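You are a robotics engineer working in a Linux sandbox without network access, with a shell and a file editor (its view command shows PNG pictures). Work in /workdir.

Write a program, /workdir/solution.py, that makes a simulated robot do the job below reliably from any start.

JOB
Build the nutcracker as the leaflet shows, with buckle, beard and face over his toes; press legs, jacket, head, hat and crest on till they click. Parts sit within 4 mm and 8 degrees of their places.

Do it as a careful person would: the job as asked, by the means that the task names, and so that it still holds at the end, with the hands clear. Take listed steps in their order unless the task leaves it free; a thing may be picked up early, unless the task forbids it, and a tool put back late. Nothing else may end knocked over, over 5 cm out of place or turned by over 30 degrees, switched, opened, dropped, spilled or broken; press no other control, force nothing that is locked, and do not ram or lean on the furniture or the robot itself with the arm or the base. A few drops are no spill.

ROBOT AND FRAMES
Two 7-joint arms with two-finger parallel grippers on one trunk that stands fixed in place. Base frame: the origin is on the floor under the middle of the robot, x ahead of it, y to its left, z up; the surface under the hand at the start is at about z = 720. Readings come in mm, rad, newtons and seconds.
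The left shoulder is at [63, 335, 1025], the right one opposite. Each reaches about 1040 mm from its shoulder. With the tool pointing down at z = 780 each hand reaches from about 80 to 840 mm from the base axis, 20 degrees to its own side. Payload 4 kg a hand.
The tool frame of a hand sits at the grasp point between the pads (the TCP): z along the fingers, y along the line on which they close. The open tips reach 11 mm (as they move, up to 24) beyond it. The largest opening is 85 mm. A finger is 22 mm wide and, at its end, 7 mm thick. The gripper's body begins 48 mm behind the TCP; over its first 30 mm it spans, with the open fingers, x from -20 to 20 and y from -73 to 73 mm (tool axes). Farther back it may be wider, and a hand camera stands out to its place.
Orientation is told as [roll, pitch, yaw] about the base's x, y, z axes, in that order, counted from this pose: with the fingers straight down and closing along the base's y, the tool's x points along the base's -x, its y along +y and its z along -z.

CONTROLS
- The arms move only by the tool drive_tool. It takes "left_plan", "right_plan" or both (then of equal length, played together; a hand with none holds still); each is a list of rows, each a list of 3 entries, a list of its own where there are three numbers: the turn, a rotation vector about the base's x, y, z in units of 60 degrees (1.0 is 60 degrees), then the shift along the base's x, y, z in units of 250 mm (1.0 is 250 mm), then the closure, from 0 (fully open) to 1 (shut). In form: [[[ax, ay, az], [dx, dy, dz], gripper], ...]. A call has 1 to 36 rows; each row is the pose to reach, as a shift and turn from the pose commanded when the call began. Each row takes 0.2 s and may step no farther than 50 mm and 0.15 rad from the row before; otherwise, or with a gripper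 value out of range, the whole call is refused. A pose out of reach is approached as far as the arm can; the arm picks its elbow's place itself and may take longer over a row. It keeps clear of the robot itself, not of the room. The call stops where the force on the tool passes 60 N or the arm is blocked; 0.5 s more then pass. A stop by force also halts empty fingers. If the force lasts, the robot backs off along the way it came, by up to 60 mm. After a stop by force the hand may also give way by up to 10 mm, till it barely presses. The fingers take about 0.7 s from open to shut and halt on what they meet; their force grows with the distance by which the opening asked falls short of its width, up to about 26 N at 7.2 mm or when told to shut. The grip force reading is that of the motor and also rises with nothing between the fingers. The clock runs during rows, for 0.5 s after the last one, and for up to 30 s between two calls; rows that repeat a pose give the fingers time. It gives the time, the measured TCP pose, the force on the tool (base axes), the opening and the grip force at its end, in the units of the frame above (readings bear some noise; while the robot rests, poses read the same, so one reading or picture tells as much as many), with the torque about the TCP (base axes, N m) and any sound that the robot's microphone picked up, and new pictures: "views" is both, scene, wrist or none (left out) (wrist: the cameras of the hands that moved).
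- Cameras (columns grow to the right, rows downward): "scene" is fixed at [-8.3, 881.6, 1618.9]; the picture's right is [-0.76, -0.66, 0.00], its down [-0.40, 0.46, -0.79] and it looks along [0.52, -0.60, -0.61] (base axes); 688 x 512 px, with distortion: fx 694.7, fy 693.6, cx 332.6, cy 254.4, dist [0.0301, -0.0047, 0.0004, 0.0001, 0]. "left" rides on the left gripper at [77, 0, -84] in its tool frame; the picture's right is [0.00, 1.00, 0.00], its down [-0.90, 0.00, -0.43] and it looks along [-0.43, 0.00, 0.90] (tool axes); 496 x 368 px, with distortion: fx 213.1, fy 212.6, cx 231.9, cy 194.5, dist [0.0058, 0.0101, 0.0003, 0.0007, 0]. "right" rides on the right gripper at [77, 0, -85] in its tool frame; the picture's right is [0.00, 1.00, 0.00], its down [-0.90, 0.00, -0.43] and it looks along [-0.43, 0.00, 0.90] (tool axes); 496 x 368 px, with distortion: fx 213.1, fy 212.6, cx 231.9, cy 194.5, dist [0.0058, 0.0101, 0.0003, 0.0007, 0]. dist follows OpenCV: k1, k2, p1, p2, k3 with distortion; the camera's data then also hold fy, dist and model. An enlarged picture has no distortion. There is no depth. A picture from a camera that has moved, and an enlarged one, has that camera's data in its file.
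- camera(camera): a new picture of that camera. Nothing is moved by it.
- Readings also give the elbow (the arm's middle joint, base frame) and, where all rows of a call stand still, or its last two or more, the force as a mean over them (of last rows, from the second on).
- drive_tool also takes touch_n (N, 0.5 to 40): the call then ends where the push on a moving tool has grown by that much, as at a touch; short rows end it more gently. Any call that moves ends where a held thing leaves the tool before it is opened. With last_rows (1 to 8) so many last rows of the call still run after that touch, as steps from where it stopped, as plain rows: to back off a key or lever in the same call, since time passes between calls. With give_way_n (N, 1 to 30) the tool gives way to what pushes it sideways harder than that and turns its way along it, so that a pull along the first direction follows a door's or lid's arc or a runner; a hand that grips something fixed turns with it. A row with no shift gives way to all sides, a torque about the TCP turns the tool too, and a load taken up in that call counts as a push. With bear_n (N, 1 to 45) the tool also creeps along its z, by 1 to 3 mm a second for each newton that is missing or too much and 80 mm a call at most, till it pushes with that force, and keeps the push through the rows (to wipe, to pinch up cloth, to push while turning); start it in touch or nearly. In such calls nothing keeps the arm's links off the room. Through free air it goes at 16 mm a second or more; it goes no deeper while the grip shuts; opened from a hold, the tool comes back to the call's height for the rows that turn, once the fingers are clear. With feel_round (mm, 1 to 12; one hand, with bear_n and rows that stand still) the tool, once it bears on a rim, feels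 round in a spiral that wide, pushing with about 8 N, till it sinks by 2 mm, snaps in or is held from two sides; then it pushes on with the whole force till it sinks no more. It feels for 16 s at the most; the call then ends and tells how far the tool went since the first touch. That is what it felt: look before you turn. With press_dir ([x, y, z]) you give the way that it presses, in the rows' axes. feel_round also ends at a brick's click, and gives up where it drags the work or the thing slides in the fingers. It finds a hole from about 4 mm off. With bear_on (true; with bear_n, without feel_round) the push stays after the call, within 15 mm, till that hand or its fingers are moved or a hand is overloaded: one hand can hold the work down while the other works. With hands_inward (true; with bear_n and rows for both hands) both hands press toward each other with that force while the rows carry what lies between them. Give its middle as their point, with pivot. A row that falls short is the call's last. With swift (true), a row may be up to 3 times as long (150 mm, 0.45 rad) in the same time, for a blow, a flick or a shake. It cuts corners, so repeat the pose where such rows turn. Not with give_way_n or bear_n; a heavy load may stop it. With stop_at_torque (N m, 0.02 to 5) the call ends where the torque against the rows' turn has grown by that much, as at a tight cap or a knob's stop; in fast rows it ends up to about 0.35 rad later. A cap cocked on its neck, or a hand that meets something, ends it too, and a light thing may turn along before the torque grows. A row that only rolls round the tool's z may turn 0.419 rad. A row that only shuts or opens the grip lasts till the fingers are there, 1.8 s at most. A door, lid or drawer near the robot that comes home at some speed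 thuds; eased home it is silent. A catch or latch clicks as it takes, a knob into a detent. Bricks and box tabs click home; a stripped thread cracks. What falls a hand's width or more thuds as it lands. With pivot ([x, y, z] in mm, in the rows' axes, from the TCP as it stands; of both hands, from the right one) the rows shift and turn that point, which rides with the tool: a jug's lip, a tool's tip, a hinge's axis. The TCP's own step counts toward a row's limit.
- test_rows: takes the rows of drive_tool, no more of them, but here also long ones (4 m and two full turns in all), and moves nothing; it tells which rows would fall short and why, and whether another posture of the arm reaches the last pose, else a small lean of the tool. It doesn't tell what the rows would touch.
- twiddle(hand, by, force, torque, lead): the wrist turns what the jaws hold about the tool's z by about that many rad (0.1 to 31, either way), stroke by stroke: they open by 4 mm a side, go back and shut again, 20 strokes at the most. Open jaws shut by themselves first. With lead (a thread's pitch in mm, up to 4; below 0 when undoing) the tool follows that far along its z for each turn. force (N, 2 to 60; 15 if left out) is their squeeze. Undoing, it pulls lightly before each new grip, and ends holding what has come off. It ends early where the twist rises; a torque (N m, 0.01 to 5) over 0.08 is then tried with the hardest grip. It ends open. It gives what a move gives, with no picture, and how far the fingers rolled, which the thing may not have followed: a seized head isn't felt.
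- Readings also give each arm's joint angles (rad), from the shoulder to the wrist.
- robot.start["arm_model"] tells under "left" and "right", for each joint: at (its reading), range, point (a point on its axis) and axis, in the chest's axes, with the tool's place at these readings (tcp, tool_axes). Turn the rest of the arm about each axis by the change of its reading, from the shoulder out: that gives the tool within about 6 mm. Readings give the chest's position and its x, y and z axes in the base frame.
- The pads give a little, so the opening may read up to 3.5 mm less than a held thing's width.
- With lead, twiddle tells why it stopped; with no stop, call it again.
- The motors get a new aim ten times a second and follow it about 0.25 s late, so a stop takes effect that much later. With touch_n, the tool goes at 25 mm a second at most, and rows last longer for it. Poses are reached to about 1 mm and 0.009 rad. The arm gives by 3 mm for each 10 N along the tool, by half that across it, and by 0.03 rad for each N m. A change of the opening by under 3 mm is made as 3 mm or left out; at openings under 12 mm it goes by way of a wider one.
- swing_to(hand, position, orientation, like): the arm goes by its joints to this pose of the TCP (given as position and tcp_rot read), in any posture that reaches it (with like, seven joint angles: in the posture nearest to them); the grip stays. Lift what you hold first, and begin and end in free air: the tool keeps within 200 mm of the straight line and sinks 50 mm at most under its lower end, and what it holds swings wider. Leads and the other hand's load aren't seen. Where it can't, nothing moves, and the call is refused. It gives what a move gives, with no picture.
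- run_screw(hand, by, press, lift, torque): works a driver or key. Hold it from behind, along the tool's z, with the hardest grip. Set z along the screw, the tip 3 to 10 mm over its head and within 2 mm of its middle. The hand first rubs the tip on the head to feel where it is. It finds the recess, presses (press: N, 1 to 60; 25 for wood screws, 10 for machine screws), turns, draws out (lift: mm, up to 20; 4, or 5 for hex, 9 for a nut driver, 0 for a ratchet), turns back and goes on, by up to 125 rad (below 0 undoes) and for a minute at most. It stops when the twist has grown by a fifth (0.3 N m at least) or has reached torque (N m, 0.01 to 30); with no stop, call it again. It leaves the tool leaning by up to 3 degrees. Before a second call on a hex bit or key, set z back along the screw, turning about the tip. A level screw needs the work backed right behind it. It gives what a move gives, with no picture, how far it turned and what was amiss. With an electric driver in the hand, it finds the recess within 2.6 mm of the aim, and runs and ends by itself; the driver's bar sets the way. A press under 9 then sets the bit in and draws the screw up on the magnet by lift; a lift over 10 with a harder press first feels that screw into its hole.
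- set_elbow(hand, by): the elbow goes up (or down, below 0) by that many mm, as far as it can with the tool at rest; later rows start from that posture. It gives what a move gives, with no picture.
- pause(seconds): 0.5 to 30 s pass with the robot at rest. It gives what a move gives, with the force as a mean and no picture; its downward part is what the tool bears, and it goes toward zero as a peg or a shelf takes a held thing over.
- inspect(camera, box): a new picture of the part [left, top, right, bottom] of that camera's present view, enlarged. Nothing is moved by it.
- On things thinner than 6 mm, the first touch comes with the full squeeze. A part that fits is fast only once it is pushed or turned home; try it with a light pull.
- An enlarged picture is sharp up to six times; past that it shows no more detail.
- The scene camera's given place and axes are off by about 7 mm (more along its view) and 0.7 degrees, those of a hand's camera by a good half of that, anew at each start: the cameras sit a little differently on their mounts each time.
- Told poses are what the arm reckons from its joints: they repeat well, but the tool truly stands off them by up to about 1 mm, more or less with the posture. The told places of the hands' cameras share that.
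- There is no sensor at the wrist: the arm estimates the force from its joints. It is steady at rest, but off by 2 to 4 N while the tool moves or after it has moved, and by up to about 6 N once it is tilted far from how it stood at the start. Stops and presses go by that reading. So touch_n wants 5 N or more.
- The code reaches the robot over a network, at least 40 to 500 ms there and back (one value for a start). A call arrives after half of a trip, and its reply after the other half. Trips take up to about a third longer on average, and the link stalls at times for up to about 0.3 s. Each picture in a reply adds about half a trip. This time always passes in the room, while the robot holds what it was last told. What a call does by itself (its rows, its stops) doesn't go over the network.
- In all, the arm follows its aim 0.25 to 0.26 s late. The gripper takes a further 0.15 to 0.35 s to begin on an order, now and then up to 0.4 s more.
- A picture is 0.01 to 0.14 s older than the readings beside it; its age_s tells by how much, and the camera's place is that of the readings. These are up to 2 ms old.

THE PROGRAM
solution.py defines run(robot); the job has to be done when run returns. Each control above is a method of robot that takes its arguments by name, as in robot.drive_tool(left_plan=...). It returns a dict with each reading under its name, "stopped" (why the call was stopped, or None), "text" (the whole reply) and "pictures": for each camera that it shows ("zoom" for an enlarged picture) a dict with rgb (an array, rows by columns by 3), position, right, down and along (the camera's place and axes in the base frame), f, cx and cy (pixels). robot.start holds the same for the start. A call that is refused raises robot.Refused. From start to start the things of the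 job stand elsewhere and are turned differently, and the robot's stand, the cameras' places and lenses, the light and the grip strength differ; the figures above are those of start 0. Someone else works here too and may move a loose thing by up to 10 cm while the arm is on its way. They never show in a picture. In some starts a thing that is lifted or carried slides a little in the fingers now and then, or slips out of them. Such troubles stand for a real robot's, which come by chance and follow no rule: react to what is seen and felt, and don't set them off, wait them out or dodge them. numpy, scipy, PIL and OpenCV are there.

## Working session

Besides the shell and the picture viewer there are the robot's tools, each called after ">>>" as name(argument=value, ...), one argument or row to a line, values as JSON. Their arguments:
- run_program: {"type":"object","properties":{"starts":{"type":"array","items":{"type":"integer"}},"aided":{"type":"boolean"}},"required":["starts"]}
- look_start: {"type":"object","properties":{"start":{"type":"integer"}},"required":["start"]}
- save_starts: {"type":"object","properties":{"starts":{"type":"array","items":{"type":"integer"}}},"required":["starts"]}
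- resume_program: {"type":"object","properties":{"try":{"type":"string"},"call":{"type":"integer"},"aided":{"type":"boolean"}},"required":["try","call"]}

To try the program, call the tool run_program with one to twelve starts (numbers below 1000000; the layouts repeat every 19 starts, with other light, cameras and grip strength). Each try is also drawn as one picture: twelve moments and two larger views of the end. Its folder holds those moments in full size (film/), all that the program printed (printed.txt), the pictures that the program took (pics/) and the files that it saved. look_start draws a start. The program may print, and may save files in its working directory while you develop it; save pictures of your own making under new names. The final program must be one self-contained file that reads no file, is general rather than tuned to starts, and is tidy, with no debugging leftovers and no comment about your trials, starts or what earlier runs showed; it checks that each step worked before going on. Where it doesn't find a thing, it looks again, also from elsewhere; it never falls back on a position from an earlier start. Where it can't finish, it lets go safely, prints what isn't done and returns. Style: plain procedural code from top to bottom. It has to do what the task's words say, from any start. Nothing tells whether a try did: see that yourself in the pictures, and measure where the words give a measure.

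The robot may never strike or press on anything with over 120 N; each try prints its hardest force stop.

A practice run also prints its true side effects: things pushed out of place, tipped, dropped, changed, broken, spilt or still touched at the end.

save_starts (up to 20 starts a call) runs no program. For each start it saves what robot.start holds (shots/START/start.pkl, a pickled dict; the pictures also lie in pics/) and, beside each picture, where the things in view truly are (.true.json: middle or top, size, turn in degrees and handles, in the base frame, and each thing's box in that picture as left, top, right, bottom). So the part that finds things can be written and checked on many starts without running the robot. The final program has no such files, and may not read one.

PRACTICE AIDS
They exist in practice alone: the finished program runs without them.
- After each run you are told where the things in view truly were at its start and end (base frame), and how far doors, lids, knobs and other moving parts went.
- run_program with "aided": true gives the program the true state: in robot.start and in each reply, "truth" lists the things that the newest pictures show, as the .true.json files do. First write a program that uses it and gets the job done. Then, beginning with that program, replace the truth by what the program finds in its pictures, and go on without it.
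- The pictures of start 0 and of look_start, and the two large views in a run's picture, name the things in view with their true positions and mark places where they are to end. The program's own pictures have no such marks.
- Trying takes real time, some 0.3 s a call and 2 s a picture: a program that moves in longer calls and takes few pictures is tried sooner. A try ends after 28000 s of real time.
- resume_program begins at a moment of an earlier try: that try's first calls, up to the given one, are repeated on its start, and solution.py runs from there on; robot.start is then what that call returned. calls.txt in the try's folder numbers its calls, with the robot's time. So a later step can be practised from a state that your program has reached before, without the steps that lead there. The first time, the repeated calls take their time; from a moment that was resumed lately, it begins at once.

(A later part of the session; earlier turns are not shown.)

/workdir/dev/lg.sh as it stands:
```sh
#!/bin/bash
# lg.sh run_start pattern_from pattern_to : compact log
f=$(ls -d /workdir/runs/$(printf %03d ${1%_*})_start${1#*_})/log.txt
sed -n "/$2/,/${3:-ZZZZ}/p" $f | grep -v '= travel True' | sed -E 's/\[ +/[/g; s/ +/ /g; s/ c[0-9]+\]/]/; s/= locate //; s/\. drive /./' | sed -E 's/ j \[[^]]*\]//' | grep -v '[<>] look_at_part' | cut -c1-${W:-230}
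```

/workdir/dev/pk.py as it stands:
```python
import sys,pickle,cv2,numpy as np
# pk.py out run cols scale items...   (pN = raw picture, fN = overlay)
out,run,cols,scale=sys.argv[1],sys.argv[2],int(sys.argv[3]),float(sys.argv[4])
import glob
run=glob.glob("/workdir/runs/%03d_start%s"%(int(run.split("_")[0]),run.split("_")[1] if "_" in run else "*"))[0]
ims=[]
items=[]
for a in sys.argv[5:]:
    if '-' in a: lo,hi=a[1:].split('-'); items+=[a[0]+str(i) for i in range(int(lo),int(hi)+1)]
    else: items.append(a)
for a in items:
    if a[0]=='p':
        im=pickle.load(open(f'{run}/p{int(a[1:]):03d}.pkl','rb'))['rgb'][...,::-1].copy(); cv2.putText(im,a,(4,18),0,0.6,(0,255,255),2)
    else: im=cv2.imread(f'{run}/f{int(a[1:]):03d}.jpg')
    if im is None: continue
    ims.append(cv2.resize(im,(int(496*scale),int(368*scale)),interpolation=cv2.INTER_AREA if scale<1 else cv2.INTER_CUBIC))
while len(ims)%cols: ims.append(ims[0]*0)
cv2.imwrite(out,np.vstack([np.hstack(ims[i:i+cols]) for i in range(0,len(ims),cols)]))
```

>>> run_program(
  starts=[400,401,402,403,404,405,406,407,408,409,410,411],
  aided=true,
)

```text
start 400: the program ran to its end; ended at 660 s after 445 calls; force stops 0; side effects: none; picture: runs/048_start400/film.png
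truly, at the start (base frame, mm): nutcracker plinth middle [658.0, 146.0, 738.0], turned -90.0 degrees; coat skirt middle [694.0, -16.0, 746.0], turned 64.0 degrees; buckled belt middle [664.0, 490.0, 746.0], turned -83.0 degrees; sleeved arm middle [744.0, 423.0, 795.0], turned -83.0 degrees; sleeved arm middle [736.0, 486.0, 795.0], turned 97.0 degrees; parade staff middle [606.0, 478.0, 810.0], turned -83.0 degrees; booted leg middle [588.0, 375.0, 780.0], turned -83.0 degrees; booted leg middle [648.0, 383.0, 780.0], turned -83.0 degrees; braided jacket middle [875.0, -240.0, 747.0], turned -23.0 degrees; painted head middle [595.0, -302.0, 746.0], turned 147.0 degrees; tall hat middle [594.0, -20.0, 744.0], turned 95.0 degrees; hat crest middle [759.0, -179.0, 729.0], turned -132.0 degrees; nutcracker parts board middle [665.0, 445.0, 775.0], turned -83.0 degrees; nutcracker leaflet middle [870.0, 72.0, 853.0], turned -90.0 degrees
truly, at the end (base frame, mm): nutcracker plinth middle [657.0, 146.0, 738.0], turned -91.0 degrees; coat skirt middle [658.0, 146.0, 838.0], turned 89.0 degrees; buckled belt middle [656.0, 146.0, 846.0], turned -90.0 degrees; sleeved arm middle [658.0, 177.0, 874.0], turned 90.0 degrees; sleeved arm middle [658.0, 114.0, 874.0], turned -90.0 degrees; parade staff middle [630.0, 194.0, 812.0], turned -37.0 degrees; booted leg middle [657.0, 132.0, 784.0], turned -152.0 degrees; booted leg middle [658.0, 161.0, 784.0], turned 75.0 degrees; braided jacket middle [662.0, 146.0, 890.0], turned -90.0 degrees; painted head middle [654.0, 146.0, 944.0], turned -90.0 degrees; tall hat middle [658.0, 146.0, 984.0], turned 4.0 degrees; hat crest middle [658.0, 146.0, 1013.0], turned -93.0 degrees; nutcracker parts board middle [665.0, 445.0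, 775.0], turned -83.0 degrees
The nutcracker is built.

start 401: the program ran to its end; ended at 961 s after 538 calls; force stops 0; side effects: none; picture: runs/048_start401/film.png
truly, at the start (base frame, mm): nutcracker plinth middle [649.0, -31.0, 738.0], turned 141.0 degrees; coat skirt middle [670.0, -231.0, 746.0], turned 24.0 degrees; buckled belt middle [681.0, 320.0, 746.0], turned -70.0 degrees; sleeved arm middle [774.0, 272.0, 795.0], turned -70.0 degrees; sleeved arm middle [752.0, 331.0, 795.0], turned 110.0 degrees; parade staff middle [628.0, 295.0, 810.0], turned -70.0 degrees; booted leg middle [634.0, 191.0, 780.0], turned -70.0 degrees; booted leg middle [690.0, 211.0, 780.0], turned -70.0 degrees; braided jacket middle [791.0, -387.0, 747.0], turned 75.0 degrees; painted head middle [603.0, -345.0, 746.0], turned -59.0 degrees; tall hat middle [687.0, -443.0, 744.0], turned 168.0 degrees; hat crest middle [605.0, -466.0, 729.0], turned -8.0 degrees; nutcracker parts board middle [693.0, 276.0, 775.0], turned -70.0 degrees; nutcracker leaflet middle [850.0, -78.0, 853.0], turned -91.0 degrees
truly, at the end (base frame, mm): nutcracker plinth middle [649.0, -31.0, 738.0], turned 141.0 degrees; coat skirt middle [649.0, -31.0, 838.0], turned -39.0 degrees; buckled belt middle [650.0, -30.0, 846.0], turned 141.0 degrees; sleeved arm middle [674.0, -51.0, 874.0], turned -39.0 degrees; sleeved arm middle [625.0, -11.0, 874.0], turned 141.0 degrees; parade staff middle [703.0, -39.0, 812.0], turned 126.0 degrees; booted leg middle [638.0, -22.0, 784.0], turned -114.0 degrees; booted leg middle [660.0, -40.0, 784.0], turned -70.0 degrees; braided jacket middle [646.0, -35.0, 890.0], turned 141.0 degrees; painted head middle [652.0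, -28.0, 944.0], turned 141.0 degrees; tall hat middle [650.0, -31.0, 984.0], turned 116.0 degrees; hat crest middle [650.0, -31.0, 1014.0], turned -96.0 degrees
solution.py:2002: UserWarning: Gimbal lock detected. Setting third angle to zero since it is not possible to uniquely determine all angles.
  if show is not None: _log('=', name, show(r, *a, **k))
The nutcracker is built.

start 402: the program ran to its end; ended at 714 s after 374 calls; force stops 0; side effects: none; picture: runs/048_start402/film.png
truly, at the start (base frame, mm): nutcracker plinth middle [640.0, 36.0, 738.0], turned 61.0 degrees; coat skirt middle [643.0, -105.0, 746.0], turned 15.0 degrees; buckled belt middle [733.0, 363.0, 746.0], turned -96.0 degrees; sleeved arm middle [796.0, 279.0, 795.0], turned -96.0 degrees; sleeved arm middle [803.0, 342.0, 795.0], turned 84.0 degrees; parade staff middle [674.0, 364.0, 810.0], turned -96.0 degrees; booted leg middle [634.0, 268.0, 780.0], turned -96.0 degrees; booted leg middle [693.0, 261.0, 780.0], turned -96.0 degrees; braided jacket middle [577.0, -205.0, 758.0], turned -90.0 degrees; painted head middle [669.0, -366.0, 746.0], turned -129.0 degrees; tall hat middle [778.0, -337.0, 744.0], turned -108.0 degrees; hat crest middle [608.0, -292.0, 729.0], turned -170.0 degrees; nutcracker parts board middle [725.0, 318.0, 775.0], turned -96.0 degrees
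truly, at the end (base frame, mm): nutcracker plinth middle [640.0, 36.0, 738.0], turned 61.0 degrees; coat skirt middle [641.0, 36.0, 838.0], turned 60.0 degrees; buckled belt middle [642.0, 36.0, 846.0], turned 60.0 degrees; sleeved arm middle [625.0, 8.0, 874.0], turned -120.0 degrees; sleeved arm middle [656.0, 63.0, 874.0], turned 60.0 degrees; parade staff middle [640.0, -20.0, 813.0], turned -60.0 degrees; booted leg middle [647.0, 49.0, 784.0], turned 166.0 degrees; booted leg middle [633.0, 23.0, 784.0], turned -104.0 degrees; braided jacket middle [636.0, 38.0, 890.0], turned 60.0 degrees; painted head middle [644.0, 34.0, 944.0], turned 59.0 degrees; tall hat middle [641.0, 36.0, 984.0], turned -93.0 degrees; hat crest middle [641.0, 36.0, 1013.0], turned -94.0 degrees
The nutcracker is built.

start 403: the program ran to its end; ended at 817 s after 464 calls; force stops 0; side effects: none; picture: runs/048_start403/film.png
truly, at the start (base frame, mm): nutcracker plinth middle [679.0, 127.0, 738.0], turned 82.0 degrees; coat skirt middle [682.0, -10.0, 746.0], turned -165.0 degrees; buckled belt middle [682.0, 457.0, 746.0], turned -85.0 degrees; sleeved arm middle [761.0, 388.0, 795.0], turned -85.0 degrees; sleeved arm middle [755.0, 451.0, 795.0], turned 95.0 degrees; parade staff middle [624.0, 447.0, 810.0], turned -85.0 degrees; booted leg middle [604.0, 344.0, 780.0], turned -85.0 degrees; booted leg middle [664.0, 350.0, 780.0], turned -85.0 degrees; braided jacket middle [592.0, -128.0, 747.0], turned -118.0 degrees; painted head middle [818.0, -272.0, 746.0], turned 3.0 degrees; tall hat middle [689.0, -169.0, 744.0], turned 83.0 degrees; hat crest middle [879.0, -201.0, 729.0], turned -175.0 degrees; nutcracker parts board middle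 [683.0, 412.0, 775.0], turned -85.0 degrees; nutcracker leaflet middle [860.0, 60.0, 853.0], turned -86.0 degrees
truly, at the end (base frame, mm): nutcracker plinth middle [679.0, 127.0, 738.0], turned 82.0 degrees; coat skirt middle [679.0, 127.0, 838.0], turned -99.0 degrees; buckled belt middle [680.0, 126.0, 846.0], turned 81.0 degrees; sleeved arm middle [685.0, 158.0, 874.0], turned 81.0 degrees; sleeved arm middle [674.0, 95.0, 874.0], turned -99.0 degrees; parade staff middle [624.0, 447.0, 810.0], turned -85.0 degrees; booted leg middle [681.0, 141.0, 784.0], turned 172.0 degrees; booted leg middle [677.0, 113.0, 784.0], turned -83.0 degrees; braided jacket middle [675.0, 127.0, 890.0], turned 81.0 degrees; painted head middle [597.0, -53.0, 747.0], turned 82.0 degrees; tall hat middle [689.0, -169.0, 744.0], turned 83.0 degrees; hat crest middle [879.0, -201.0, 729.0], turned -175.0 degrees; nutcracker parts board middle [683.0, 412.0, 775.0], turned -85.0 degrees
Stopped: the head would not go on. Not done: head, hat, crest, staff.

start 404: the program ran to its end; ended at 652 s after 413 calls; force stops 0; side effects: none; picture: runs/048_start404/film.png
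truly, at the start (base frame, mm): nutcracker plinth middle [653.0, 155.0, 738.0], turned 93.0 degrees; coat skirt middle [707.0, -48.0, 746.0], turned -92.0 degrees; buckled belt middle [664.0, 387.0, 746.0], turned -90.0 degrees; sleeved arm middle [735.0, 311.0, 795.0], turned -90.0 degrees; sleeved arm middle [735.0, 374.0, 795.0], turned 90.0 degrees; parade staff middle [605.0, 383.0, 810.0], turned -90.0 degrees; booted leg middle [575.0, 283.0, 780.0], turned -90.0 degrees; booted leg middle [635.0, 282.0, 780.0], turned -90.0 degrees; braided jacket middle [621.0, -408.0, 747.0], turned -157.0 degrees; painted head middle [624.0, -92.0, 746.0], turned -108.0 degrees; tall hat middle [798.0, -313.0, 744.0], turned 137.0 degrees; hat crest middle [675.0, -292.0, 729.0], turned 64.0 degrees; nutcracker parts board middle [660.0, 342.0, 775.0], turned -90.0 degrees
truly, at the end (base frame, mm): nutcracker plinth middle [654.0, 155.0, 738.0], turned 93.0 degrees; coat skirt middle [654.0, 155.0, 838.0], turned -87.0 degrees; buckled belt middle [655.0, 155.0, 846.0], turned 93.0 degrees; sleeved arm middle [653.0, 186.0, 874.0], turned 93.0 degrees; sleeved arm middle [656.0, 123.0, 874.0], turned -87.0 degrees; parade staff middle [684.0, 109.0, 812.0], turned -88.0 degrees; booted leg middle [653.0, 169.0, 784.0], turned -178.0 degrees; booted leg middle [655.0, 140.0, 784.0], turned -87.0 degrees; braided jacket middle [649.0, 154.0, 890.0], turned 93.0 degrees; painted head middle [658.0, 155.0, 944.0], turned 93.0 degrees; tall hat middle [654.0, 155.0, 984.0], turned -175.0 degrees; hat crest middle [654.0, 155.0, 1013.0], turned -93.0 degrees; nutcracker parts board middle [660.0, 342.0, 775.0], turned -90.0 degrees
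The nutcracker is built.

start 405: the program ran to its end; ended at 918 s after 489 calls; force stops 0; side effects: none; picture: runs/048_start405/film.png
truly, at the start (base frame, mm): nutcracker plinth middle [640.0, 123.0, 738.0], turned 113.0 degrees; coat skirt middle [635.0, -15.0, 746.0], turned -122.0 degrees; buckled belt middle [697.0, 510.0, 746.0], turned -100.0 degrees; sleeved arm middle [753.0, 422.0, 795.0], turned -100.0 degrees; sleeved arm middle [765.0, 485.0, 795.0], turned 80.0 degrees; parade staff middle [638.0, 516.0, 810.0], turned -100.0 degrees; booted leg middle [591.0, 423.0, 780.0], turned -100.0 degrees; booted leg middle [650.0, 412.0, 780.0], turned -100.0 degrees; braided jacket middle [669.0, -176.0, 747.0], turned 101.0 degrees; painted head middle [562.0, -283.0, 746.0], turned -160.0 degrees; tall hat middle [810.0, -160.0, 744.0], turned -115.0 degrees; hat crest middle [697.0, -346.0, 729.0], turned -153.0 degrees; nutcracker parts board middle [685.0, 467.0, 775.0], turned -100.0 degrees
truly, at the end (base frame, mm): nutcracker plinth middle [641.0, 123.0, 738.0], turned 113.0 degrees; coat skirt middle [641.0, 123.0, 838.0], turned -67.0 degrees; buckled belt middle [642.0, 123.0, 846.0], turned 113.0 degrees; sleeved arm middle [628.0, 152.0, 874.0], turned 113.0 degrees; sleeved arm middle [653.0, 94.0, 874.0], turned -67.0 degrees; parade staff middle [685.0, 90.0, 812.0], turned 87.0 degrees; booted leg middle [635.0, 136.0, 784.0], turned -172.0 degrees; booted leg middle [646.0, 110.0, 784.0], turned -98.0 degrees; braided jacket middle [636.0, 121.0, 890.0], turned 113.0 degrees; painted head middle [644.0, 124.0, 944.0], turned 113.0 degrees; tall hat middle [641.0, 123.0, 984.0], turned 176.0 degrees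; hat crest middle [641.0, 123.0, 1013.0], turned -89.0 degrees; nutcracker parts board middle [685.0, 467.0, 775.0], turned -101.0 degrees
All parts are on, but these seem out of place: arm 2.

start 406: the program ran to its end; ended at 625 s after 412 calls; force stops 0; side effects: none; picture: runs/048_start406/film.png
truly, at the start (base frame, mm): nutcracker plinth middle [667.0, 135.0, 738.0], turned -64.0 degrees; coat skirt middle [666.0, -279.0, 746.0], turned -128.0 degrees; buckled belt middle [706.0, 415.0, 746.0], turned -106.0 degrees; sleeved arm middle [754.0, 322.0, 795.0], turned -106.0 degrees; sleeved arm middle [771.0, 383.0, 795.0], turned 74.0 degrees; parade staff middle [649.0, 427.0, 810.0], turned -106.0 degrees; booted leg middle [592.0, 339.0, 780.0], turned -106.0 degrees; booted leg middle [650.0, 322.0, 780.0], turned -106.0 degrees; braided jacket middle [662.0, -110.0, 747.0], turned 118.0 degrees; painted head middle [703.0, -470.0, 746.0], turned 43.0 degrees; tall hat middle [778.0, -299.0, 744.0], turned -56.0 degrees; hat crest middle [751.0, -387.0, 729.0], turned 22.0 degrees; nutcracker parts board middle [690.0, 373.0, 775.0], turned -106.0 degrees
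truly, at the end (base frame, mm): nutcracker plinth middle [667.0, 135.0, 738.0], turned -64.0 degrees; coat skirt middle [667.0, 135.0, 838.0], turned -65.0 degrees; buckled belt middle [667.0, 134.0, 846.0], turned -65.0 degrees; sleeved arm middle [654.0, 164.0, 874.0], turned 115.0 degrees; sleeved arm middle [681.0, 106.0, 874.0], turned -65.0 degrees; parade staff middle [624.0, 165.0, 813.0], turned -22.0 degrees; booted leg middle [674.0, 122.0, 784.0], turned -137.0 degrees; booted leg middle [661.0, 148.0, 784.0], turned -140.0 degrees; braided jacket middle [672.0, 137.0, 890.0], turned -65.0 degrees; painted head middle [664.0, 134.0, 944.0], turned -65.0 degrees; tall hat middle [667.0, 135.0, 984.0], turned -46.0 degrees; hat crest middle [667.0, 135.0, 1013.0], turned -95.0 degrees; nutcracker parts board middle [690.0, 373.0, 775.0], turned -106.0 degrees
The nutcracker is built.

start 407: the program ran to its end; ended at 744 s after 423 calls; force stops 0; side effects: none; picture: runs/048_start407/film.png
truly, at the start (base frame, mm): nutcracker plinth middle [641.0, 129.0, 738.0], turned 24.0 degrees; coat skirt middle [906.0, -220.0, 746.0], turned 13.0 degrees; buckled belt middle [661.0, 469.0, 746.0], turned -85.0 degrees; sleeved arm middle [739.0, 399.0, 795.0], turned -85.0 degrees; sleeved arm middle [734.0, 463.0, 795.0], turned 95.0 degrees; parade staff middle [603.0, 459.0, 810.0], turned -85.0 degrees; booted leg middle [583.0, 356.0, 780.0], turned -85.0 degrees; booted leg middle [643.0, 362.0, 780.0], turned -85.0 degrees; braided jacket middle [575.0, -185.0, 747.0], turned 115.0 degrees; painted head middle [613.0, -313.0, 746.0], turned 147.0 degrees; tall hat middle [576.0, -12.0, 744.0], turned 66.0 degrees;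 hat crest middle [745.0, -239.0, 729.0], turned -142.0 degrees; nutcracker parts board middle [662.0, 424.0, 775.0], turned -85.0 degrees
truly, at the end (base frame, mm): nutcracker plinth middle [640.0, 129.0, 738.0], turned 24.0 degrees; coat skirt middle [640.0, 129.0, 838.0], turned 24.0 degrees; buckled belt middle [641.0, 127.0, 846.0], turned 24.0 degrees; sleeved arm middle [611.0, 115.0, 874.0], turned -156.0 degrees; sleeved arm middle [669.0, 141.0, 874.0], turned 24.0 degrees; parade staff middle [608.0, 84.0, 812.0], turned 68.0 degrees; booted leg middle [653.0, 135.0, 784.0], turned -44.0 degrees; booted leg middle [627.0, 123.0, 784.0], turned -126.0 degrees; braided jacket middle [638.0, 133.0, 890.0], turned 24.0 degrees; painted head middle [641.0, 125.0, 944.0], turned 24.0 degrees; tall hat middle [640.0, 129.0, 984.0], turned 45.0 degrees; hat crest middle [640.0, 129.0, 1014.0], turned -74.0 degrees; nutcracker parts board middle [662.0, 424.0, 775.0], turned -85.0 degrees
The leg 1 slipped out of the left hand.
The nutcracker is built.

start 408: the program ran to its end; ended at 1186 s after 643 calls; force stops 0; side effects: nc staff is still touched; picture: runs/048_start408/film.png
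truly, at the start (base frame, mm): nutcracker plinth middle [646.0, 75.0, 738.0], turned 4.0 degrees; coat skirt middle [798.0, -258.0, 746.0], turned 172.0 degrees; buckled belt middle [710.0, 435.0, 746.0], turned -98.0 degrees; sleeved arm middle [770.0, 349.0, 795.0], turned -98.0 degrees; sleeved arm middle [779.0, 412.0, 795.0], turned 82.0 degrees; parade staff middle [651.0, 438.0, 810.0], turned -98.0 degrees; booted leg middle [608.0, 343.0, 780.0], turned -98.0 degrees; booted leg middle [667.0, 335.0, 780.0], turned -98.0 degrees; braided jacket middle [703.0, -365.0, 747.0], turned 94.0 degrees; painted head middle [587.0, -158.0, 746.0], turned 113.0 degrees; tall hat middle [697.0, -144.0, 744.0], turned 170.0 degrees; hat crest middle [643.0, -240.0, 729.0], turned -90.0 degrees; nutcracker parts board middle [700.0, 391.0, 775.0], turned -98.0 degrees; nutcracker leaflet middle [864.0, 30.0, 853.0], turned -90.0 degrees
truly, at the end (base frame, mm): nutcracker plinth middle [647.0, 75.0, 738.0], turned 5.0 degrees; coat skirt middle [647.0, 75.0, 838.0], turned -175.0 degrees; buckled belt middle [646.0, 74.0, 846.0], turned 4.0 degrees; sleeved arm middle [615.0, 72.0, 874.0], turned -175.0 degrees; sleeved arm middle [678.0, 78.0, 874.0], turned 5.0 degrees; parade staff middle [385.0, 600.0, 997.0], turned -106.0 degrees; booted leg middle [661.0, 76.0, 784.0], turned -70.0 degrees; booted leg middle [632.0, 74.0, 784.0], turned -131.0 degrees; braided jacket middle [646.0, 79.0, 890.0], turned 5.0 degrees; painted head middle [647.0, 71.0, 944.0], turned 5.0 degrees; tall hat middle [647.0, 75.0, 984.0], turned 143.0 degrees; hat crest middle [647.0, 75.0, 1013.0], turned -95.0 degrees; nutcracker parts board middle [700.0, 391.0, 775.0], turned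 -98.0 degrees
Stopped: no grip takes the staff to its place. Not done: staff.
There is no safe place to leave the staff.

start 409: the program ran to its end; ended at 819 s after 404 calls; force stops 0; side effects: none; picture: runs/048_start409/film.png
truly, at the start (base frame, mm): nutcracker plinth middle [646.0, 93.0, 738.0], turned 68.0 degrees; coat skirt middle [570.0, -130.0, 746.0], turned -141.0 degrees; buckled belt middle [691.0, 488.0, 746.0], turned -92.0 degrees; sleeved arm middle [759.0, 409.0, 795.0], turned -92.0 degrees; sleeved arm middle [762.0, 472.0, 795.0], turned 88.0 degrees; parade staff middle [632.0, 485.0, 810.0], turned -92.0 degrees; booted leg middle [598.0, 386.0, 780.0], turned -92.0 degrees; booted leg middle [658.0, 384.0, 780.0], turned -92.0 degrees; braided jacket middle [874.0, -242.0, 747.0], turned -126.0 degrees; painted head middle [668.0, -250.0, 746.0], turned -44.0 degrees; tall hat middle [681.0, -75.0, 744.0], turned 28.0 degrees; hat crest middle [806.0, -181.0, 729.0], turned 100.0 degrees; nutcracker parts board middle [686.0, 443.0, 775.0], turned -92.0 degrees
truly, at the end (base frame, mm): nutcracker plinth middle [646.0, 93.0, 738.0], turned 67.0 degrees; coat skirt middle [646.0, 93.0, 838.0], turned -112.0 degrees; buckled belt middle [647.0, 93.0, 846.0], turned 68.0 degrees; sleeved arm middle [634.0, 64.0, 874.0], turned -113.0 degrees; sleeved arm middle [658.0, 122.0, 874.0], turned 67.0 degrees; parade staff middle [656.0, 41.0, 813.0], turned 38.0 degrees; booted leg middle [652.0, 106.0, 784.0], turned 158.0 degrees; booted leg middle [640.0, 79.0, 784.0], turned -97.0 degrees; braided jacket middle [642.0, 95.0, 890.0], turned 67.0 degrees; painted head middle [649.0, 92.0, 944.0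], turned 68.0 degrees; tall hat middle [646.0, 93.0, 984.0], turned 36.0 degrees; hat crest middle [646.0, 93.0, 1014.0], turned -113.0 degrees; nutcracker parts board middle [686.0, 443.0, 775.0], turned -92.0 degrees
The nutcracker is built.

start 410: the program ran to its end; ended at 647 s after 408 calls; force stops 0; side effects: none; picture: runs/048_start410/film.png
truly, at the start (base frame, mm): nutcracker plinth middle [651.0, 182.0, 738.0], turned -96.0 degrees; coat skirt middle [702.0, 21.0, 746.0], turned -63.0 degrees; buckled belt middle [667.0, 515.0, 746.0], turned -78.0 degrees; sleeved arm middle [753.0, 455.0, 795.0], turned -78.0 degrees; sleeved arm middle [740.0, 517.0, 795.0], turned 102.0 degrees; parade staff middle [611.0, 498.0, 810.0], turned -78.0 degrees; booted leg middle [602.0, 394.0, 780.0], turned -78.0 degrees; booted leg middle [661.0, 406.0, 780.0], turned -78.0 degrees; braided jacket middle [587.0, -72.0, 747.0], turned 69.0 degrees; painted head middle [671.0, -228.0, 746.0], turned -58.0 degrees; tall hat middle [836.0, -210.0, 744.0], turned -105.0 degrees; hat crest middle [717.0, -82.0, 729.0], turned 27.0 degrees; nutcracker parts board middle [673.0, 470.0, 775.0], turned -78.0 degrees
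truly, at the end (base frame, mm): nutcracker plinth middle [652.0, 182.0, 738.0], turned -96.0 degrees; coat skirt middle [651.0, 182.0, 838.0], turned 84.0 degrees; buckled belt middle [650.0, 182.0, 846.0], turned -96.0 degrees; sleeved arm middle [648.0, 150.0, 874.0], turned -96.0 degrees; sleeved arm middle [654.0, 213.0, 874.0], turned 84.0 degrees; parade staff middle [629.0, 231.0, 812.0], turned -51.0 degrees; booted leg middle [650.0, 167.0, 784.0], turned -141.0 degrees; booted leg middle [653.0, 196.0, 784.0], turned 70.0 degrees; braided jacket middle [656.0, 181.0, 890.0], turned -96.0 degrees; painted head middle [648.0, 182.0, 944.0], turned -97.0 degrees; tall hat middle [651.0, 182.0, 984.0], turned -81.0 degrees; hat crest middle [652.0, 182.0, 1013.0], turned -83.0 degrees; nutcracker parts board middle [673.0, 470.0, 775.0], turned -78.0 degrees
The nutcracker is built.

start 411: the program ran to its end; ended at 781 s after 473 calls; force stops 0; side effects: none; picture: runs/048_start411/film.png
truly, at the start (base frame, mm): nutcracker plinth middle [664.0, 26.0, 738.0], turned -81.0 degrees; coat skirt middle [615.0, 196.0, 746.0], turned -77.0 degrees; buckled belt middle [692.0, 429.0, 746.0], turned -82.0 degrees; sleeved arm middle [774.0, 363.0, 795.0], turned -82.0 degrees; sleeved arm middle [765.0, 426.0, 795.0], turned 98.0 degrees; parade staff middle [635.0, 416.0, 810.0], turned -82.0 degrees; booted leg middle [619.0, 312.0, 780.0], turned -82.0 degrees; booted leg middle [679.0, 321.0, 780.0], turned -82.0 degrees; braided jacket middle [718.0, -390.0, 747.0], turned -139.0 degrees; painted head middle [662.0, -160.0, 746.0], turned 75.0 degrees; tall hat middle [808.0, -234.0, 744.0], turned 14.0 degrees; hat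 crest middle [825.0, -320.0, 729.0], turned 174.0 degrees; nutcracker leaflet middle [866.0, 30.0, 853.0], turned -91.0 degrees; nutcracker parts board middle [695.0, 384.0, 775.0], turned -82.0 degrees
truly, at the end (base frame, mm): nutcracker plinth middle [664.0, 26.0, 738.0], turned -81.0 degrees; coat skirt middle [664.0, 26.0, 838.0], turned -83.0 degrees; buckled belt middle [663.0, 26.0, 846.0], turned -83.0 degrees; sleeved arm middle [668.0, -6.0, 874.0], turned -83.0 degrees; sleeved arm middle [661.0, 57.0, 874.0], turned 97.0 degrees; parade staff middle [630.0, 68.0, 812.0], turned -52.0 degrees; booted leg middle [667.0, 11.0, 784.0], turned -129.0 degrees; booted leg middle [662.0, 40.0, 784.0], turned -113.0 degrees; braided jacket middle [669.0, 26.0, 890.0], turned -83.0 degrees; painted head middle [661.0, 25.0, 944.0], turned -83.0 degrees; tall hat middle [664.0, 26.0, 984.0], turned -42.0 degrees; hat crest middle [664.0, 26.0, 1013.0], turned -70.0 degrees; nutcracker parts board middle [695.0, 384.0, 775.0], turned -82.0 degrees
The nutcracker is built.
```

```bash
cd /workdir; python3 dev/an.py 48; W=150 dev/lg.sh 48_403 'fit_part head' | grep -v -E '\] ?\.[lr] [0-9]+ \[' | head -70
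```

```text
048_start400 belt:blocked++ head:unsteady
048_start401 arm2:blocked unsteady+ blocked unsteady blocked unsteady+ staff:swing
048_start402 staff:noplace
048_start403 jacket:search++ head:unsteady++++++++++++++++++++++++++++++++++++++
048_start404 belt:search arm1:unsteady
048_start405 init:search belt:search staff:noplan noroute noplan amiss+
048_start406 skirt:unsteady jacket:unsteady
048_start407 leg1:STOP noroute slip search skirt:test
048_start408 staff:amiss feel blocked feel blocked feel blocked feel blocked feel blocked feel blocked STOP blocked STOP blocked feel blocked feel blocked feel blocked feel blocked STOP blocked noplan+
048_start409 
048_start410 skirt:blocked belt:search head:test
048_start411 skirt:blocked jacket:search unsteady search+ unsteady
[293 t489] > fit_part head
[293 t489] = plan head right w48.0 lean0 tilt 25 at [816.6 -266.9 755.6] goal 0 end [679.2 126.9 917.3][0. 0. 80.5]
[293 t489] > take head
[293 t489] > park left
[299 t501] f102 p91 head q0.88 e0.81 c0.99 n3 [818.4 -267.5 720.9][-0.2 -0.3 2.7] ERR [0.3 2.6 1.4] yaw -0 tilt 0/0
[299 t501] f103 p91 head q0.88 e0.81 c0.99 n39 [818.4 -267.5 720.9][-0.2 -0.3 2.7] ERR [0.3 2.6 1.4] yaw -0 tilt 0/0
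[300 t501] .r 17 {'touch_n': 10} [816.1 -266.6 755. ] F [-0.6 2.3 -0.7] gap 62.5 
[301 t508] f104 p92 head q0.92 e0.87 c0.99 n3 [818.6 -267.8 720.6][-0.3 -0.3 2.1] ERR [0.5 2.3 1.1] yaw -1 tilt 0/0
[305 t514] f105 p93 head q0.91 e0.86 c0.99 n1 [819. -267.4 748.7][-0.5 -0.4 2.2] ERR [-0.1 1.8 0.3] yaw -1 tilt 1/0
[305 t514] = look_at_load True hold [12.9 -0.1 -33.6][18. 17.3 -132.6]
[305 t514] = plan head right w47.2 lean0 tilt 25 at [677.3 125.5 953.2] goal 0 end [679.2 126.9 917.3][0. 0. 80.5]
[305 t514] > put_on right head
[307 t521] > holds_steady right
[308 t521] f106 p94 head q0.84 e0.83 c0.85 n1 [651.2 107. 953.7][0.1 -0.1 80.3] ERR [-0.8 0.7 0.2] yaw -1 tilt 0/1
[308 t521] f107 p94 head q0.84 e0.83 c0.85 n170 [651.2 107. 953.8][0.1 -0. 80.3] ERR [-0.8 0.7 0.3] yaw -1 tilt 0/1
[308 t521] f108 p94 head q0.84 e0.83 c0.85 n96 [651.3 107. 953.9][0.1 0. 80.3] ERR [-0.7 0.6 0.4] yaw -1 tilt 0/1
[308 t521] = look_at_load True hold [12.3 0. -33.3][24.7 0.3 -90.8]
[308 t521] < holds_steady False
[308 t521] = plan head right w47.2 lean0 tilt 25 at [676.5 127.4 952.7] goal 0 end [679.2 126.9 917.3][0. 0. 80.5]
[308 t521] > put_on right head
[310 t526] > holds_steady right
[311 t526] f109 p95 head q0.84 e0.76 c0.96 n1 [644. 132.1 953.3][-0. 0.1 80.6] ERR [-0.1 2.8 0.8] yaw 44 tilt 0/1
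[311 t526] f110 p95 head q0.84 e0.77 c0.96 n170 [644.1 132.2 953.7][0.1 0.1 80.5] ERR [0.1 2.9 1.2] yaw 43 tilt 0/1
[311 t526] f111 p95 head q0.83 e0.75 c0.96 n96 [644.1 132.3 953.7][-0. -0.1 99.7] ERR [0.1 3.6 1.2] yaw 63 tilt 0/1
[311 t526] = look_at_load True hold [12.2 -0.3 -33.1][24.5 -2.2 -85.5]
[311 t526] < holds_steady False
[311 t526] = plan head right w47.2 lean0 tilt 25 at [692.7 -48.6 755.4] goal None end [695. -50. 720.2][0. 0. 60.]
[311 t526] > set_down right
[313 t534] > holds_steady right
[314 t534] f112 p96 head q0.87 e0.81 c0.97 n1 [695.3 -50.1 744.8][-0.2 -0.1 60.1] ERR [1.9 3. 1.3] yaw 50 tilt 0/1
[314 t534] = look_at_load True hold [12.6 -0.1 -33.7][17.8 17.3 -132.8]
[314 t534] < holds_steady False
[314 t534] = plan head right w47.2 lean0 tilt 25 at [677.1 125.3 953.2] goal 0 end [679.2 126.9 917.3][0. 0. 80.5]
[314 t534] > put_on right head
[316 t541] > holds_steady right
[317 t541] f113 p97 head q0.86 e0.82 c0.91 n1 [650.5 106. 953.3][0.5 0.1 80.4] ERR [-1.4 0.7 0.8] yaw -1 tilt 0/1
[317 t541] f114 p97 head q0.86 e0.83 c0.91 n170 [650.5 106. 953.4][0.5 0.1 80.5] ERR [-1.3 0.7 0.9] yaw -0 tilt 1/1
[317 t541] f115 p97 head q0.85 e0.82 c0.91 n96 [650.6 105.9 953.5][0.4 0.2 87.5] ERR [-1.2 0.9 1. ] yaw 6 tilt 0/1
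[317 t541] = look_at_load True hold [12.4 0.2 -33.3][24.8 -0.1 -90. ]
[317 t541] < holds_steady False
[317 t541] = plan head right w47.2 lean0 tilt 25 at [676.5 127.7 952.7] goal 0 end [679.2 126.9 917.3][0. 0. 80.5]
[317 t541] > put_on right head
[319 t546] > holds_steady right
[320 t546] f116 p98 head q0.83 e0.75 c0.97 n1 [645.4 132.9 953.9][-0.1 0.1 80.5] ERR [0.3 2.6 1.4] yaw 44 tilt 0/1
[320 t546] f117 p98 head q0.85 e0.77 c0.97 n170 [645.4 132.7 954.2][0.1 0.3 79.1] ERR [0.4 2.5 1.7] yaw 43 tilt 0/1
[320 t546] f118 p98 head q0.83 e0.76 c0.96 n96 [645.5 133.1 954.4][0. -0.2 98. ] ERR [0.5 3.3 1.9] yaw 62 tilt 0/1
[320 t546] = look_at_load True hold [12.5 0. -33.1][24.8 -0.1 -90.1]
[320 t546] < holds_steady True
[321 t546] f119 p99 plinth+ q0.71 e0.62 c0.88 n5 [679.7 127. 721.1][-0.2 -0.1 81.3] ERR [0.7 -0. 1.6] yaw -1 tilt 0/0
[321 t546] = measure_figure [678.9 126.9 918.2][-0.1 0. 80.8]
[323 t552] > holds_steady right
[324 t552] f120 p100 head q0.83 e0.75 c0.96 n1 [678.6 126.9 935.6][-0.3 -0.2 80.9] ERR [0.4 3.6 1.1] yaw 45 tilt 0/0
[324 t552] f121 p100 head q0.83 e0.75 c0.97 n170 [678.7 127. 935.6][-0.3 -0.2 80.6] ERR [0.4 3.6 1.1] yaw 45 tilt 0/0
[324 t552] f122 p100 head q0.83 e0.75 c0.97 n96 [678.7 127.1 935.7][-0.5 -0.3 101.6] ERR [0.5 4.4 1.2] yaw 66 tilt 1/0
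[324 t552] = look_at_load True hold [12.4 -0.3 -33.4][18. 17.1 -132.8]
[324 t552] < holds_steady False
[324 t552] = plan head right w47.2 lean0 tilt 25 at [677.7 125.2 953.7] goal 0 end [679.7 127. 918.1][0. 0. 81.3]
[324 t552] > put_on right head
[326 t558] > holds_steady right
[327 t558] f123 p101 head q0.87 e0.84 c0.93 n1 [652.3 106. 954.6][-0.1 0.2 81. ] ERR [-1.7 0.9 1.1] yaw -1 tilt 0/1
[327 t558] = look_at_load True hold [12.6 -0.1 -33.5][24.8 -0. -90.4]
[327 t558] < holds_steady False
[327 t558] = plan head right w47.2 lean0 tilt 25 at [677.1 127.4 953.8] goal 0 end [679.7 127. 918.1][0. 0. 81.3]
[327 t558] > put_on right head
[329 t562] > holds_steady right
[330 t562] f124 p102 head q0.83 e0.75 c0.97 n1 [644.7 132.2 954.2][-0. 0.2 81.3] ERR [0.7 2.9 0.7] yaw 44 tilt 0/1
[330 t562] f125 p102 head q0.85 e0.78 c0.97 n170 [644.8 132.2 954.6][0. 0.2 80.9] ERR [0.8 2.9 1.1] yaw 44 tilt 0/1
[330 t562] f126 p102 head q0.84 e0.76 c0.97 n96 [644.8 132.2 954.8][0.2 0.1 100. ] ERR [0.8 3.6 1.3] yaw 63 tilt 0/1
[330 t562] = look_at_load True hold [12. -0.3 -33. ][24.5 -2.3 -85.3]
[330 t562] < holds_steady False
```

```bash
cd /workdir && python3 dev/pk.py /tmp/a.png 48_403 3 0.8 p93 p94 p95 f105 f106 f109; cat dev/t_face2.py | head -60; grep -n -A22 "'head':" src/a_shapes.py | head -40; grep -n -B1 -A6 '^FACE' src/*.py
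```

```text
import sys,re,os,time; sys.path.insert(0,'/workdir/dev')
from replay import *
for pat in sys.argv[1:]:
  for log in sorted(glob.glob(f'/workdir/runs/{pat}/log.txt')):
    run=log.split('/')[-2]; run=run[:3]+'_'+run[9:]; last=None; out=[]
    for l in open(log):
        m=re.search(r'locate f(\d+) p(\d+) head\+? q(\d.\d\d)',l)
        if not m or float(m.group(3))<0.6 or len(out)>45: continue
        f=load(run,int(m.group(1))); t=[t for t in f.truth or [] if 'head' in t['name']]
        if not t or norm(apply(f.r.pose,MODELS['head'].middle)-t[0]['centre'])>9: continue
        t0=time.time(); p,shows=faced(f.r.pose,f.view); t0=time.time()-t0
        def err(p): return round((np.degrees(np.arctan2(p[1,0],p[0,0]))-t[0]['yaw']+180)%360-180)
        fl=faceless('head',apply(inverse(p),f.view.pose[:3,3]))
        out.append(f"f{m.group(1)}{'L' if t[0]['tilt']>10 else ''}{'' if shows else '~'}:{err(f.r.pose)}"+(f">{err(p)}({apart(p,f.r.pose)[1]:.0f})" if p is not f.r.pose else ''))
    print(run,' '.join(out),round(t0,2) if out else '')
128:    'head': [turned('white', (27.2, 2), (27.2, 21), (24.2, 40.7), sides=20, arc=(-15, 195)),
129-             turned('skin', (22.6, 0), (23.6, 1), (24, 41), (23, 42), sides=32),
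130-             squared('skin', (3.6, 5.5, 18, -25.5), (1.5, 2, 31, -22)),
131-             turned('wood', (6, 42), (6, 51.5), (4.5, 53), sides=16), squared('hole', (8.3, 8.3, 0)),
132-             painted(23.7, [(-22, 2.9), (22, 2.9), (22, 9.8), (-22, 9.8)]),
133-             *pair(lambda x: painted(23.8, [(42.5 * x, 19.4), (20 * x, 17.4), (9 * x, 17.3), (9 * x, 13.2), (27.5 * x, 12.8)]), 1),
134-             *pair(lambda x: painted(23.9, [(x + 5.8 * np.cos(a), 27.6 + 2.9 * np.sin(a)) for a in np.arange(17) * 0.37]), 23)],
135-    'hat': [turned('gold', (26, 0), (26, 7.6), sides=32), turned('blue', (26, 7.6), (25, 8.9), (27.4, 34.7), sides=32),
136-            turned('gold', (27.4, 34.7), (28.1, 38.9), sides=32), turned('blue', (28.1, 38.9), (27, 40), sides=32),
137-            turned('wood', (3.5, 40), (3.5, 47.8), (2.3, 49), sides=12), turned('hole', (7.2, 0), sides=16)],
138-    'crest': [turned('gold', (9, 0), (9, 9.4), (6.35, 12.3), (9, 15.7), (9.5, 20.4), (6.9, 25.2), (1.7, 28.3), sides=20),
139-              turned('hole', (4.9, 0), sides=12)],
140-    'staff': [turned('white', (4.4, 0), (4.4, 137), sides=16),
141-              turned('gold', (6.9, 137), (6.9, 150), (4.1, 152), (9, 157.5), (9, 164), (3, 171), sides=16)],
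142-    'tip': [turned('white', (3.7, 0), (4.4, 0.7), (4.4, 6), sides=16)],
143-}
144-
145-
146-def build(pieces, spacing):
147-    """Turns pieces into convex solids (for sight lines), points on their edges and coloured points on their skin."""
148-    solids, edges, skin = [], [], []
149-    for colour, rings in pieces:
150-        count, sides = rings.shape[:2]
src/a_shapes.py-208-MODELS = {kind: build(pieces, SPACING.get(kind, 2)) for kind, pieces in SHAPES.items()}
src/a_shapes.py:209:FACE = build(SHAPES['head'][2:3] + SHAPES['head'][5:], 1)       # the nose and the paint
src/a_shapes.py:210:FACE.solids = MODELS['head'].solids
```

View /tmp/a.png

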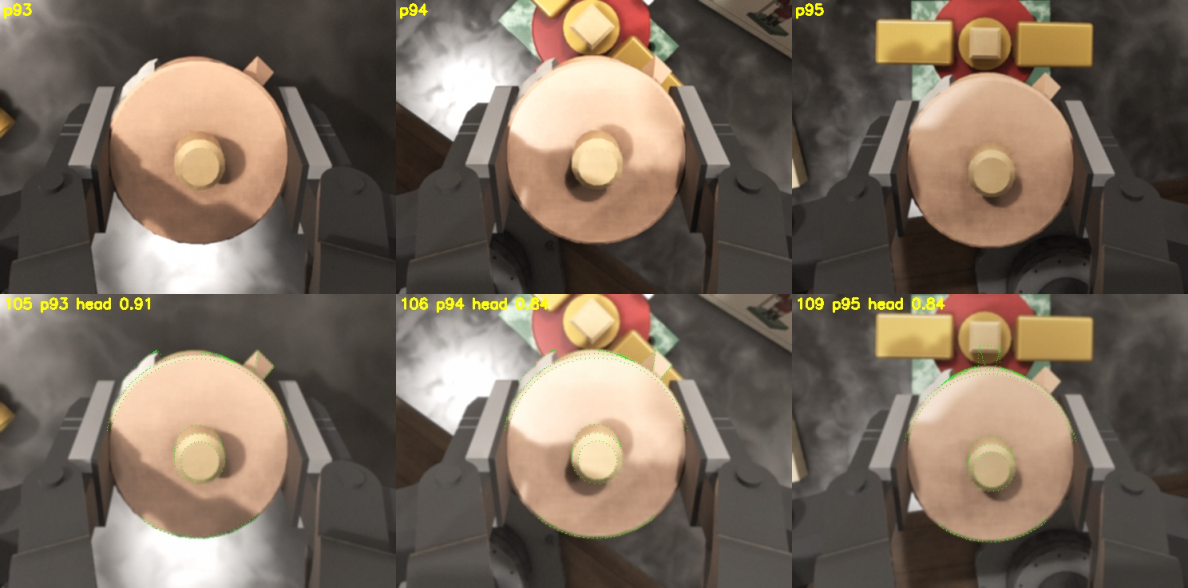

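```bash
cd /workdir && W=175 dev/lg.sh 48_408 'fit_part staff' | grep -v -E 'holds_steady|look_at_load' | head -90
```

```text
[344 t531] > fit_part staff
[344 t531] = plan staff left w8.8 lean0 tilt 38 at [649.1 455.4 836.2] goal 4 end [599.1 49.1 727.2][0. 0. 58.5]
[344 t531] > take staff
[346 t531] .l 9 [643.8 494.4 887.2] F [-0.9 1.1 0.2] gap 22.4 
[347 t537] f107 p98 board q0.80 e0.89 c0.69 n3 [700. 390.9 719.5][0.1 -0.2 -97.8] ERR [-0.1 0.1 -0.8] yaw 0 tilt 0/0
[348 t537] f108 p99 staff q0.88 e0.84 c0.95 n3 [650.9 436.6 725.2][-0.3 -1.2 -76. ] ERR [-0. 0.5 0.7] yaw 0 tilt 1/0
[349 t537] .l 17 {'touch_n': 10} [648.9 455.3 836.2] F [-0.8 0.2 1. ] gap 22.4 
[350 t542] f109 p100 staff q0.89 e0.92 c0.83 n3 [651.5 432.7 725. ][0.2 0.6 -72.9] ERR [0.4 -6.2 0.5] yaw 0 tilt 1/0
[351 t542] .l 1 [649.1 455.6 837.1] F [-1.4 -0.5 1.9] gap 8.8 
[352 t543] .l 6 [649.8 455.4 864.4] F [-1.3 -0.5 -1.5] gap 8.8 
[352 t545] = plan staff left w8.8 lean0 tilt 38 at [589.8 34.1 839.8] goal 4 end [599.1 49.1 727.2][0. 0. 58.5]
[352 t545] > put_on left staff
[352 t545] > park right
[354 t545] .r 11 [429.9 -599.8 1000.1] F [-0.4 0.9 1.3] gap 33.2 
[356 t548] .l 24 [540.3 200.4 918.4] F [-2.5 1.3 0.5] gap 8.8 
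[357 t554] .l 17 [589.3 33.8 895.4] F [-0.7 1.5 1.3] gap 8.8 
[358 t558] f110 p101 plinth+ q0.86 e0.80 c0.96 n5 [646.8 75.4 719.6][-0. -0. 3.4] ERR [0.8 0.4 0.1] yaw -1 tilt 0/0
[358 t558] = measure_figure [602.2 44.1 725.6][0. -0.4 64.3]
[360 t558] .l 8 [594.5 27.4 875.9] F [-0.3 0.6 0.6] gap 8.8 
[361 t561] .l 2 [587.1 30.6 875.6] F [-1.7 0.7 -0.3] gap 8.8 
[362 t562] .l 14 {'touch_n': 7.5} [587. 30.8 855.6] F [-0.5 0.9 1.5] gap 8.8 ["stopped in row 11 (left hand): the force on the tool changed by as much as was asked; the comman
[363 t565] f111 p102 tip q0.73 e0.60 c0.98 n1 [595.9 48.9 743.1][0. 0. 64.2] 
[363 t565] = look_at_tip p102 [595.9 48.9 743.1] exp [595.2 47.4 743.1] d [0.7 1.4 0. ]
[364 t565] .l 2 [586.9 30.9 861.1] F [-0.6 0.7 0.9] gap 8.8 
[365 t566] .l 2 [594.7 28.4 859.3] F [-0.7 0.6 2.4] gap 8.8 
[366 t568] .l 10 {'touch_n': 7.5} [595. 28.2 839. ] F [-1.5 1.3 3.3] gap 8.8 
[367 t570] .l 1 [595.1 28.1 837.8] F [-0.9 0.7 0.5] gap 22.8 
[368 t571] .l 8 [579.1 -7.1 890.1] F [-1.1 0.7 -0.5] gap 22.8 
[368 t574] < put_on on
[368 t574] > make_sure left staff
[369 t574] f112 p103 staff q0.51 e0.39 c0.74 n1 [601.3 44.5 726.7][-0.2 0.3 3.6] ERR [-2.2 1.8 -0.8] yaw -0 tilt 0/2
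[369 t574] f113 p103 staff q0.91 e0.89 c0.94 n1 [600.2 40. 727.4][0.3 1.7 0.1] ERR [-1.2 -3.3 -0.2] yaw 0 tilt 2/2
[371 t574] .l 6 [530.2 6.1 967.8] F [-0.2 -0.5 0.3] gap 22.8 
[372 t577] f114 p104 staff q0.55 e0.43 c0.82 n1 [602.6 44.4 725.9][0.2 -0.2 3.5] ERR [-1.7 1.1 -1.6] yaw 0 tilt 0/2
[372 t577] f115 p104 staff q0.95 e0.92 c0.98 n1 [600.5 42.3 728.6][0.3 1.6 2.5] ERR [-1. -1.1 1.1] yaw -0 tilt 2/2
[374 t577] .l 5 [525.9 9.6 966.7] F [-0.2 -0.4 0.2] gap 22.8 
[375 t579] f116 p105 staff q0.63 e0.51 c0.86 n1 [602.2 43.4 726.3][-0.2 0. 3.4] ERR [-1.8 0.7 -1.2] yaw 0 tilt 0/2
[375 t579] f117 p105 staff q0.94 e0.91 c0.98 n1 [598.9 42.3 729.3][0.4 1.6 5.5] ERR [-2.7 -1.1 1.7] yaw 0 tilt 2/2
[375 t579] = look_at_place [598.9 42.3 729.3][0.4 1.6 3.5] high 3.1 right False
[375 t579] < make_sure False
[375 t579] = plan staff left w8.8 lean0 tilt 37 at [593.1 32.7 815.2] goal 4 end [601.6 44.6 726.1][0. 0. 63.4]
[375 t579] > take staff
[377 t579] .l 8 [568.1 2.7 866.8] F [-2.7 2.2 2.7] gap 22.8 
[378 t586] f118 p106 staff q0.81 e0.75 c0.93 n3 [599.4 40.4 728.5][0.9 5.3 43.2] ERR [2.1 1.9 0.6] yaw 0 tilt 5/2
[379 t586] .l 18 {'touch_n': 10} [597.4 35.8 814.1] F [-1.2 0.4 2.5] gap 22.8 
[380 t591] f119 p107 staff q0.89 e0.95 c0.66 n3 [595.9 36. 728.3][1.3 3.6 48. ] ERR [-3. -4.2 0.6] yaw 0 tilt 4/2
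[381 t591] .l 7 [568.4 2.6 867.4] F [-1. 1.9 -0.1] gap 22.8 
[381 t593] = plan staff right w8.8 lean0 tilt 35 at [594.8 24.4 841.1] goal 4 end [601.6 44.6 726.1][0. 0. 63.4]
[381 t593] > take staff
[381 t593] > park left
[383 t593] .l 15 [429.8 600. 1000.4] F [0.8 0.6 0.6] gap 22.8 
[385 t601] .r 13 [579.6 -9.8 894.6] F [1.1 1.4 1.2] gap 23.2 
[386 t605] f120 p108 staff q0.89 e0.85 c0.94 n3 [596.9 34.4 728.4][1.8 2.5 62.2] ERR [-3. -6.5 0.8] yaw 0 tilt 3/2
[387 t605] .r 17 {'touch_n': 10} [594.5 22.4 841.2] F [-0.5 -0.2 2.1] gap 23.2 
[388 t609] f121 p109 staff q0.86 e0.89 c0.83 n3 [595.4 31.5 727.4][1.9 2.5 63. ] ERR [-4.4 -9.5 -0.2] yaw 0 tilt 3/2
[389 t609] .r 6 [579.4 -9.9 894.1] F [3.1 1.8 1.4] gap 23.2 
[389 t612] = plan staff right w8.8 lean0 tilt 49 at [600.1 19.6 809.2] goal 6 end [601.6 44.6 726.1][0. 0. 93.4]
[389 t612] > take staff
[391 t612] .r 8 [604.8 -28.9 851.9] F [2.2 1.4 0.3] gap 23.2 
[392 t620] f122 p110 staff q0.90 e0.87 c0.96 n3 [601.9 39.5 727.4][1.9 1. 93.9] ERR [0.7 -1.8 -0.1] yaw -0 tilt 2/2
[392 t620] = plan staff right w8.8 lean0 tilt 37 at [605.4 24.1 809.8] goal 6 end [601.6 44.6 726.1][0. 0. 93.4]
[392 t620] > take staff
[394 t620] .r 5 [609.4 -15.2 861.5] F [0.7 2.5 1.1] gap 23.2 
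[395 t628] f123 p111 staff q0.90 e0.86 c0.96 n3 [601.8 39.2 727.8][1.9 0.6 87.6] ERR [0.6 -3. 0.2] yaw -0 tilt 2/2
[396 t628] .r 16 {'touch_n': 10} [604.9 22.9 810. ] F [1. 1.8 1.1] gap 23.2 
[397 t632] f124 p112 staff q0.92 e0.96 c0.78 n3 [601.9 48. 727.8][2.2 0.6 102.6] ERR [0.9 6.6 0.2] yaw -0 tilt 2/2
[398 t632] .r 6 [609.3 -15. 862.1] F [1.3 2.3 -0.2] gap 23.2 
[398 t634] = plan staff left w8.8 lean0 tilt 36 at [588.5 44.4 810.5] goal 1 end [601.6 44.6 726.1][0. 0. 18.4]
[398 t634] > take staff
[398 t634] > park right
[400 t634] .r 11 [429.6 -600. 999.7] F [-0.5 0.2 2.2] gap 23.2 
[402 t648] .l 11 [511.2 108.4 899.3] F [-1.6 0.7 0.2] gap 22.8 
[403 t652] .l 6 [552.4 33.4 863.7] F [-0.8 1.6 0.9] gap 22.8 
[404 t654] f125 p113 staff q0.87 e0.83 c0.94 n3 [590.5 40.4 727.3][0.7 4.4 17.2] ERR [-6.9 -1.6 -0.4] yaw 0 tilt 4/2
[404 t654] = plan staff left w8.8 lean0 tilt 34 at [585.3 37.8 813.8] goal 1 end [601.6 44.6 726.1][0. 0. 18.4]
[404 t654] > take staff
[406 t654] .l 7 [551.5 26.4 867.7] F [-1.7 0.9 0.5] gap 22.8 
[407 t663] f126 p114 staff q0.89 e0.86 c0.94 n3 [595.2 41.3 726.9][0.8 4. 20. ] ERR [-2.7 -0.7 -0.8] yaw -0 tilt 4/2
[408 t663] .l 16 {'touch_n': 10} [589.6 39. 813.2] F [-2.8 0.5 2.3] gap 22.8 
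[409 t667] f127 p115 staff q0.83 e0.86 c0.78 n3 [594.3 40.9 726.9][0.4 4.7 17.4] ERR [-2.9 -0.6 -0.8] yaw 0 tilt 5/2
[410 t667] .l 1 [589.5 39.2 813. ] F [-1.5 0.4 1.9] gap 8.8 
[411 t668] .l 6 [589.7 39. 841.2] F [-0.9 0.8 -1.1] gap 8.8 
[411 t670] = plan staff left w8.8 lean0 tilt 39 at [590.1 40.8 811.5] goal 1 end [601.6 44.6 726.1][0. 0. 18.4]
[411 t670] > put_on left staff
[413 t670] .l 11 [589.7 40.9 866.8] F [-2.9 1.6 0.8] gap 8.8 
[414 t674] f128 p116 plinth+ q0.91 e0.89 c0.93 n5 [646.5 75.3 719.7][0.1 0. 4.4] ERR [0.6 0.3 0.2] yaw 0 tilt 0/0
[414 t674] = measure_figure [602. 43.8 726. ][0.2 -0. 19.5]
[416 t674] .l 11 [590.1 39.5 848.6] F [-2.4 2.2 0.7] gap 8.8 
[417 t678] .l 2 [592.9 31.5 849. ] F [-2. 1.6 0.8] gap 8.8 
[418 t679] .l 14 {'touch_n': 7.5} [593.2 31.3 828.6] F [-0.9 1.5 2.5] gap 8.8 ["stopped in row 12 (left hand): the force on the tool changed by as much as was asked; the comma
```

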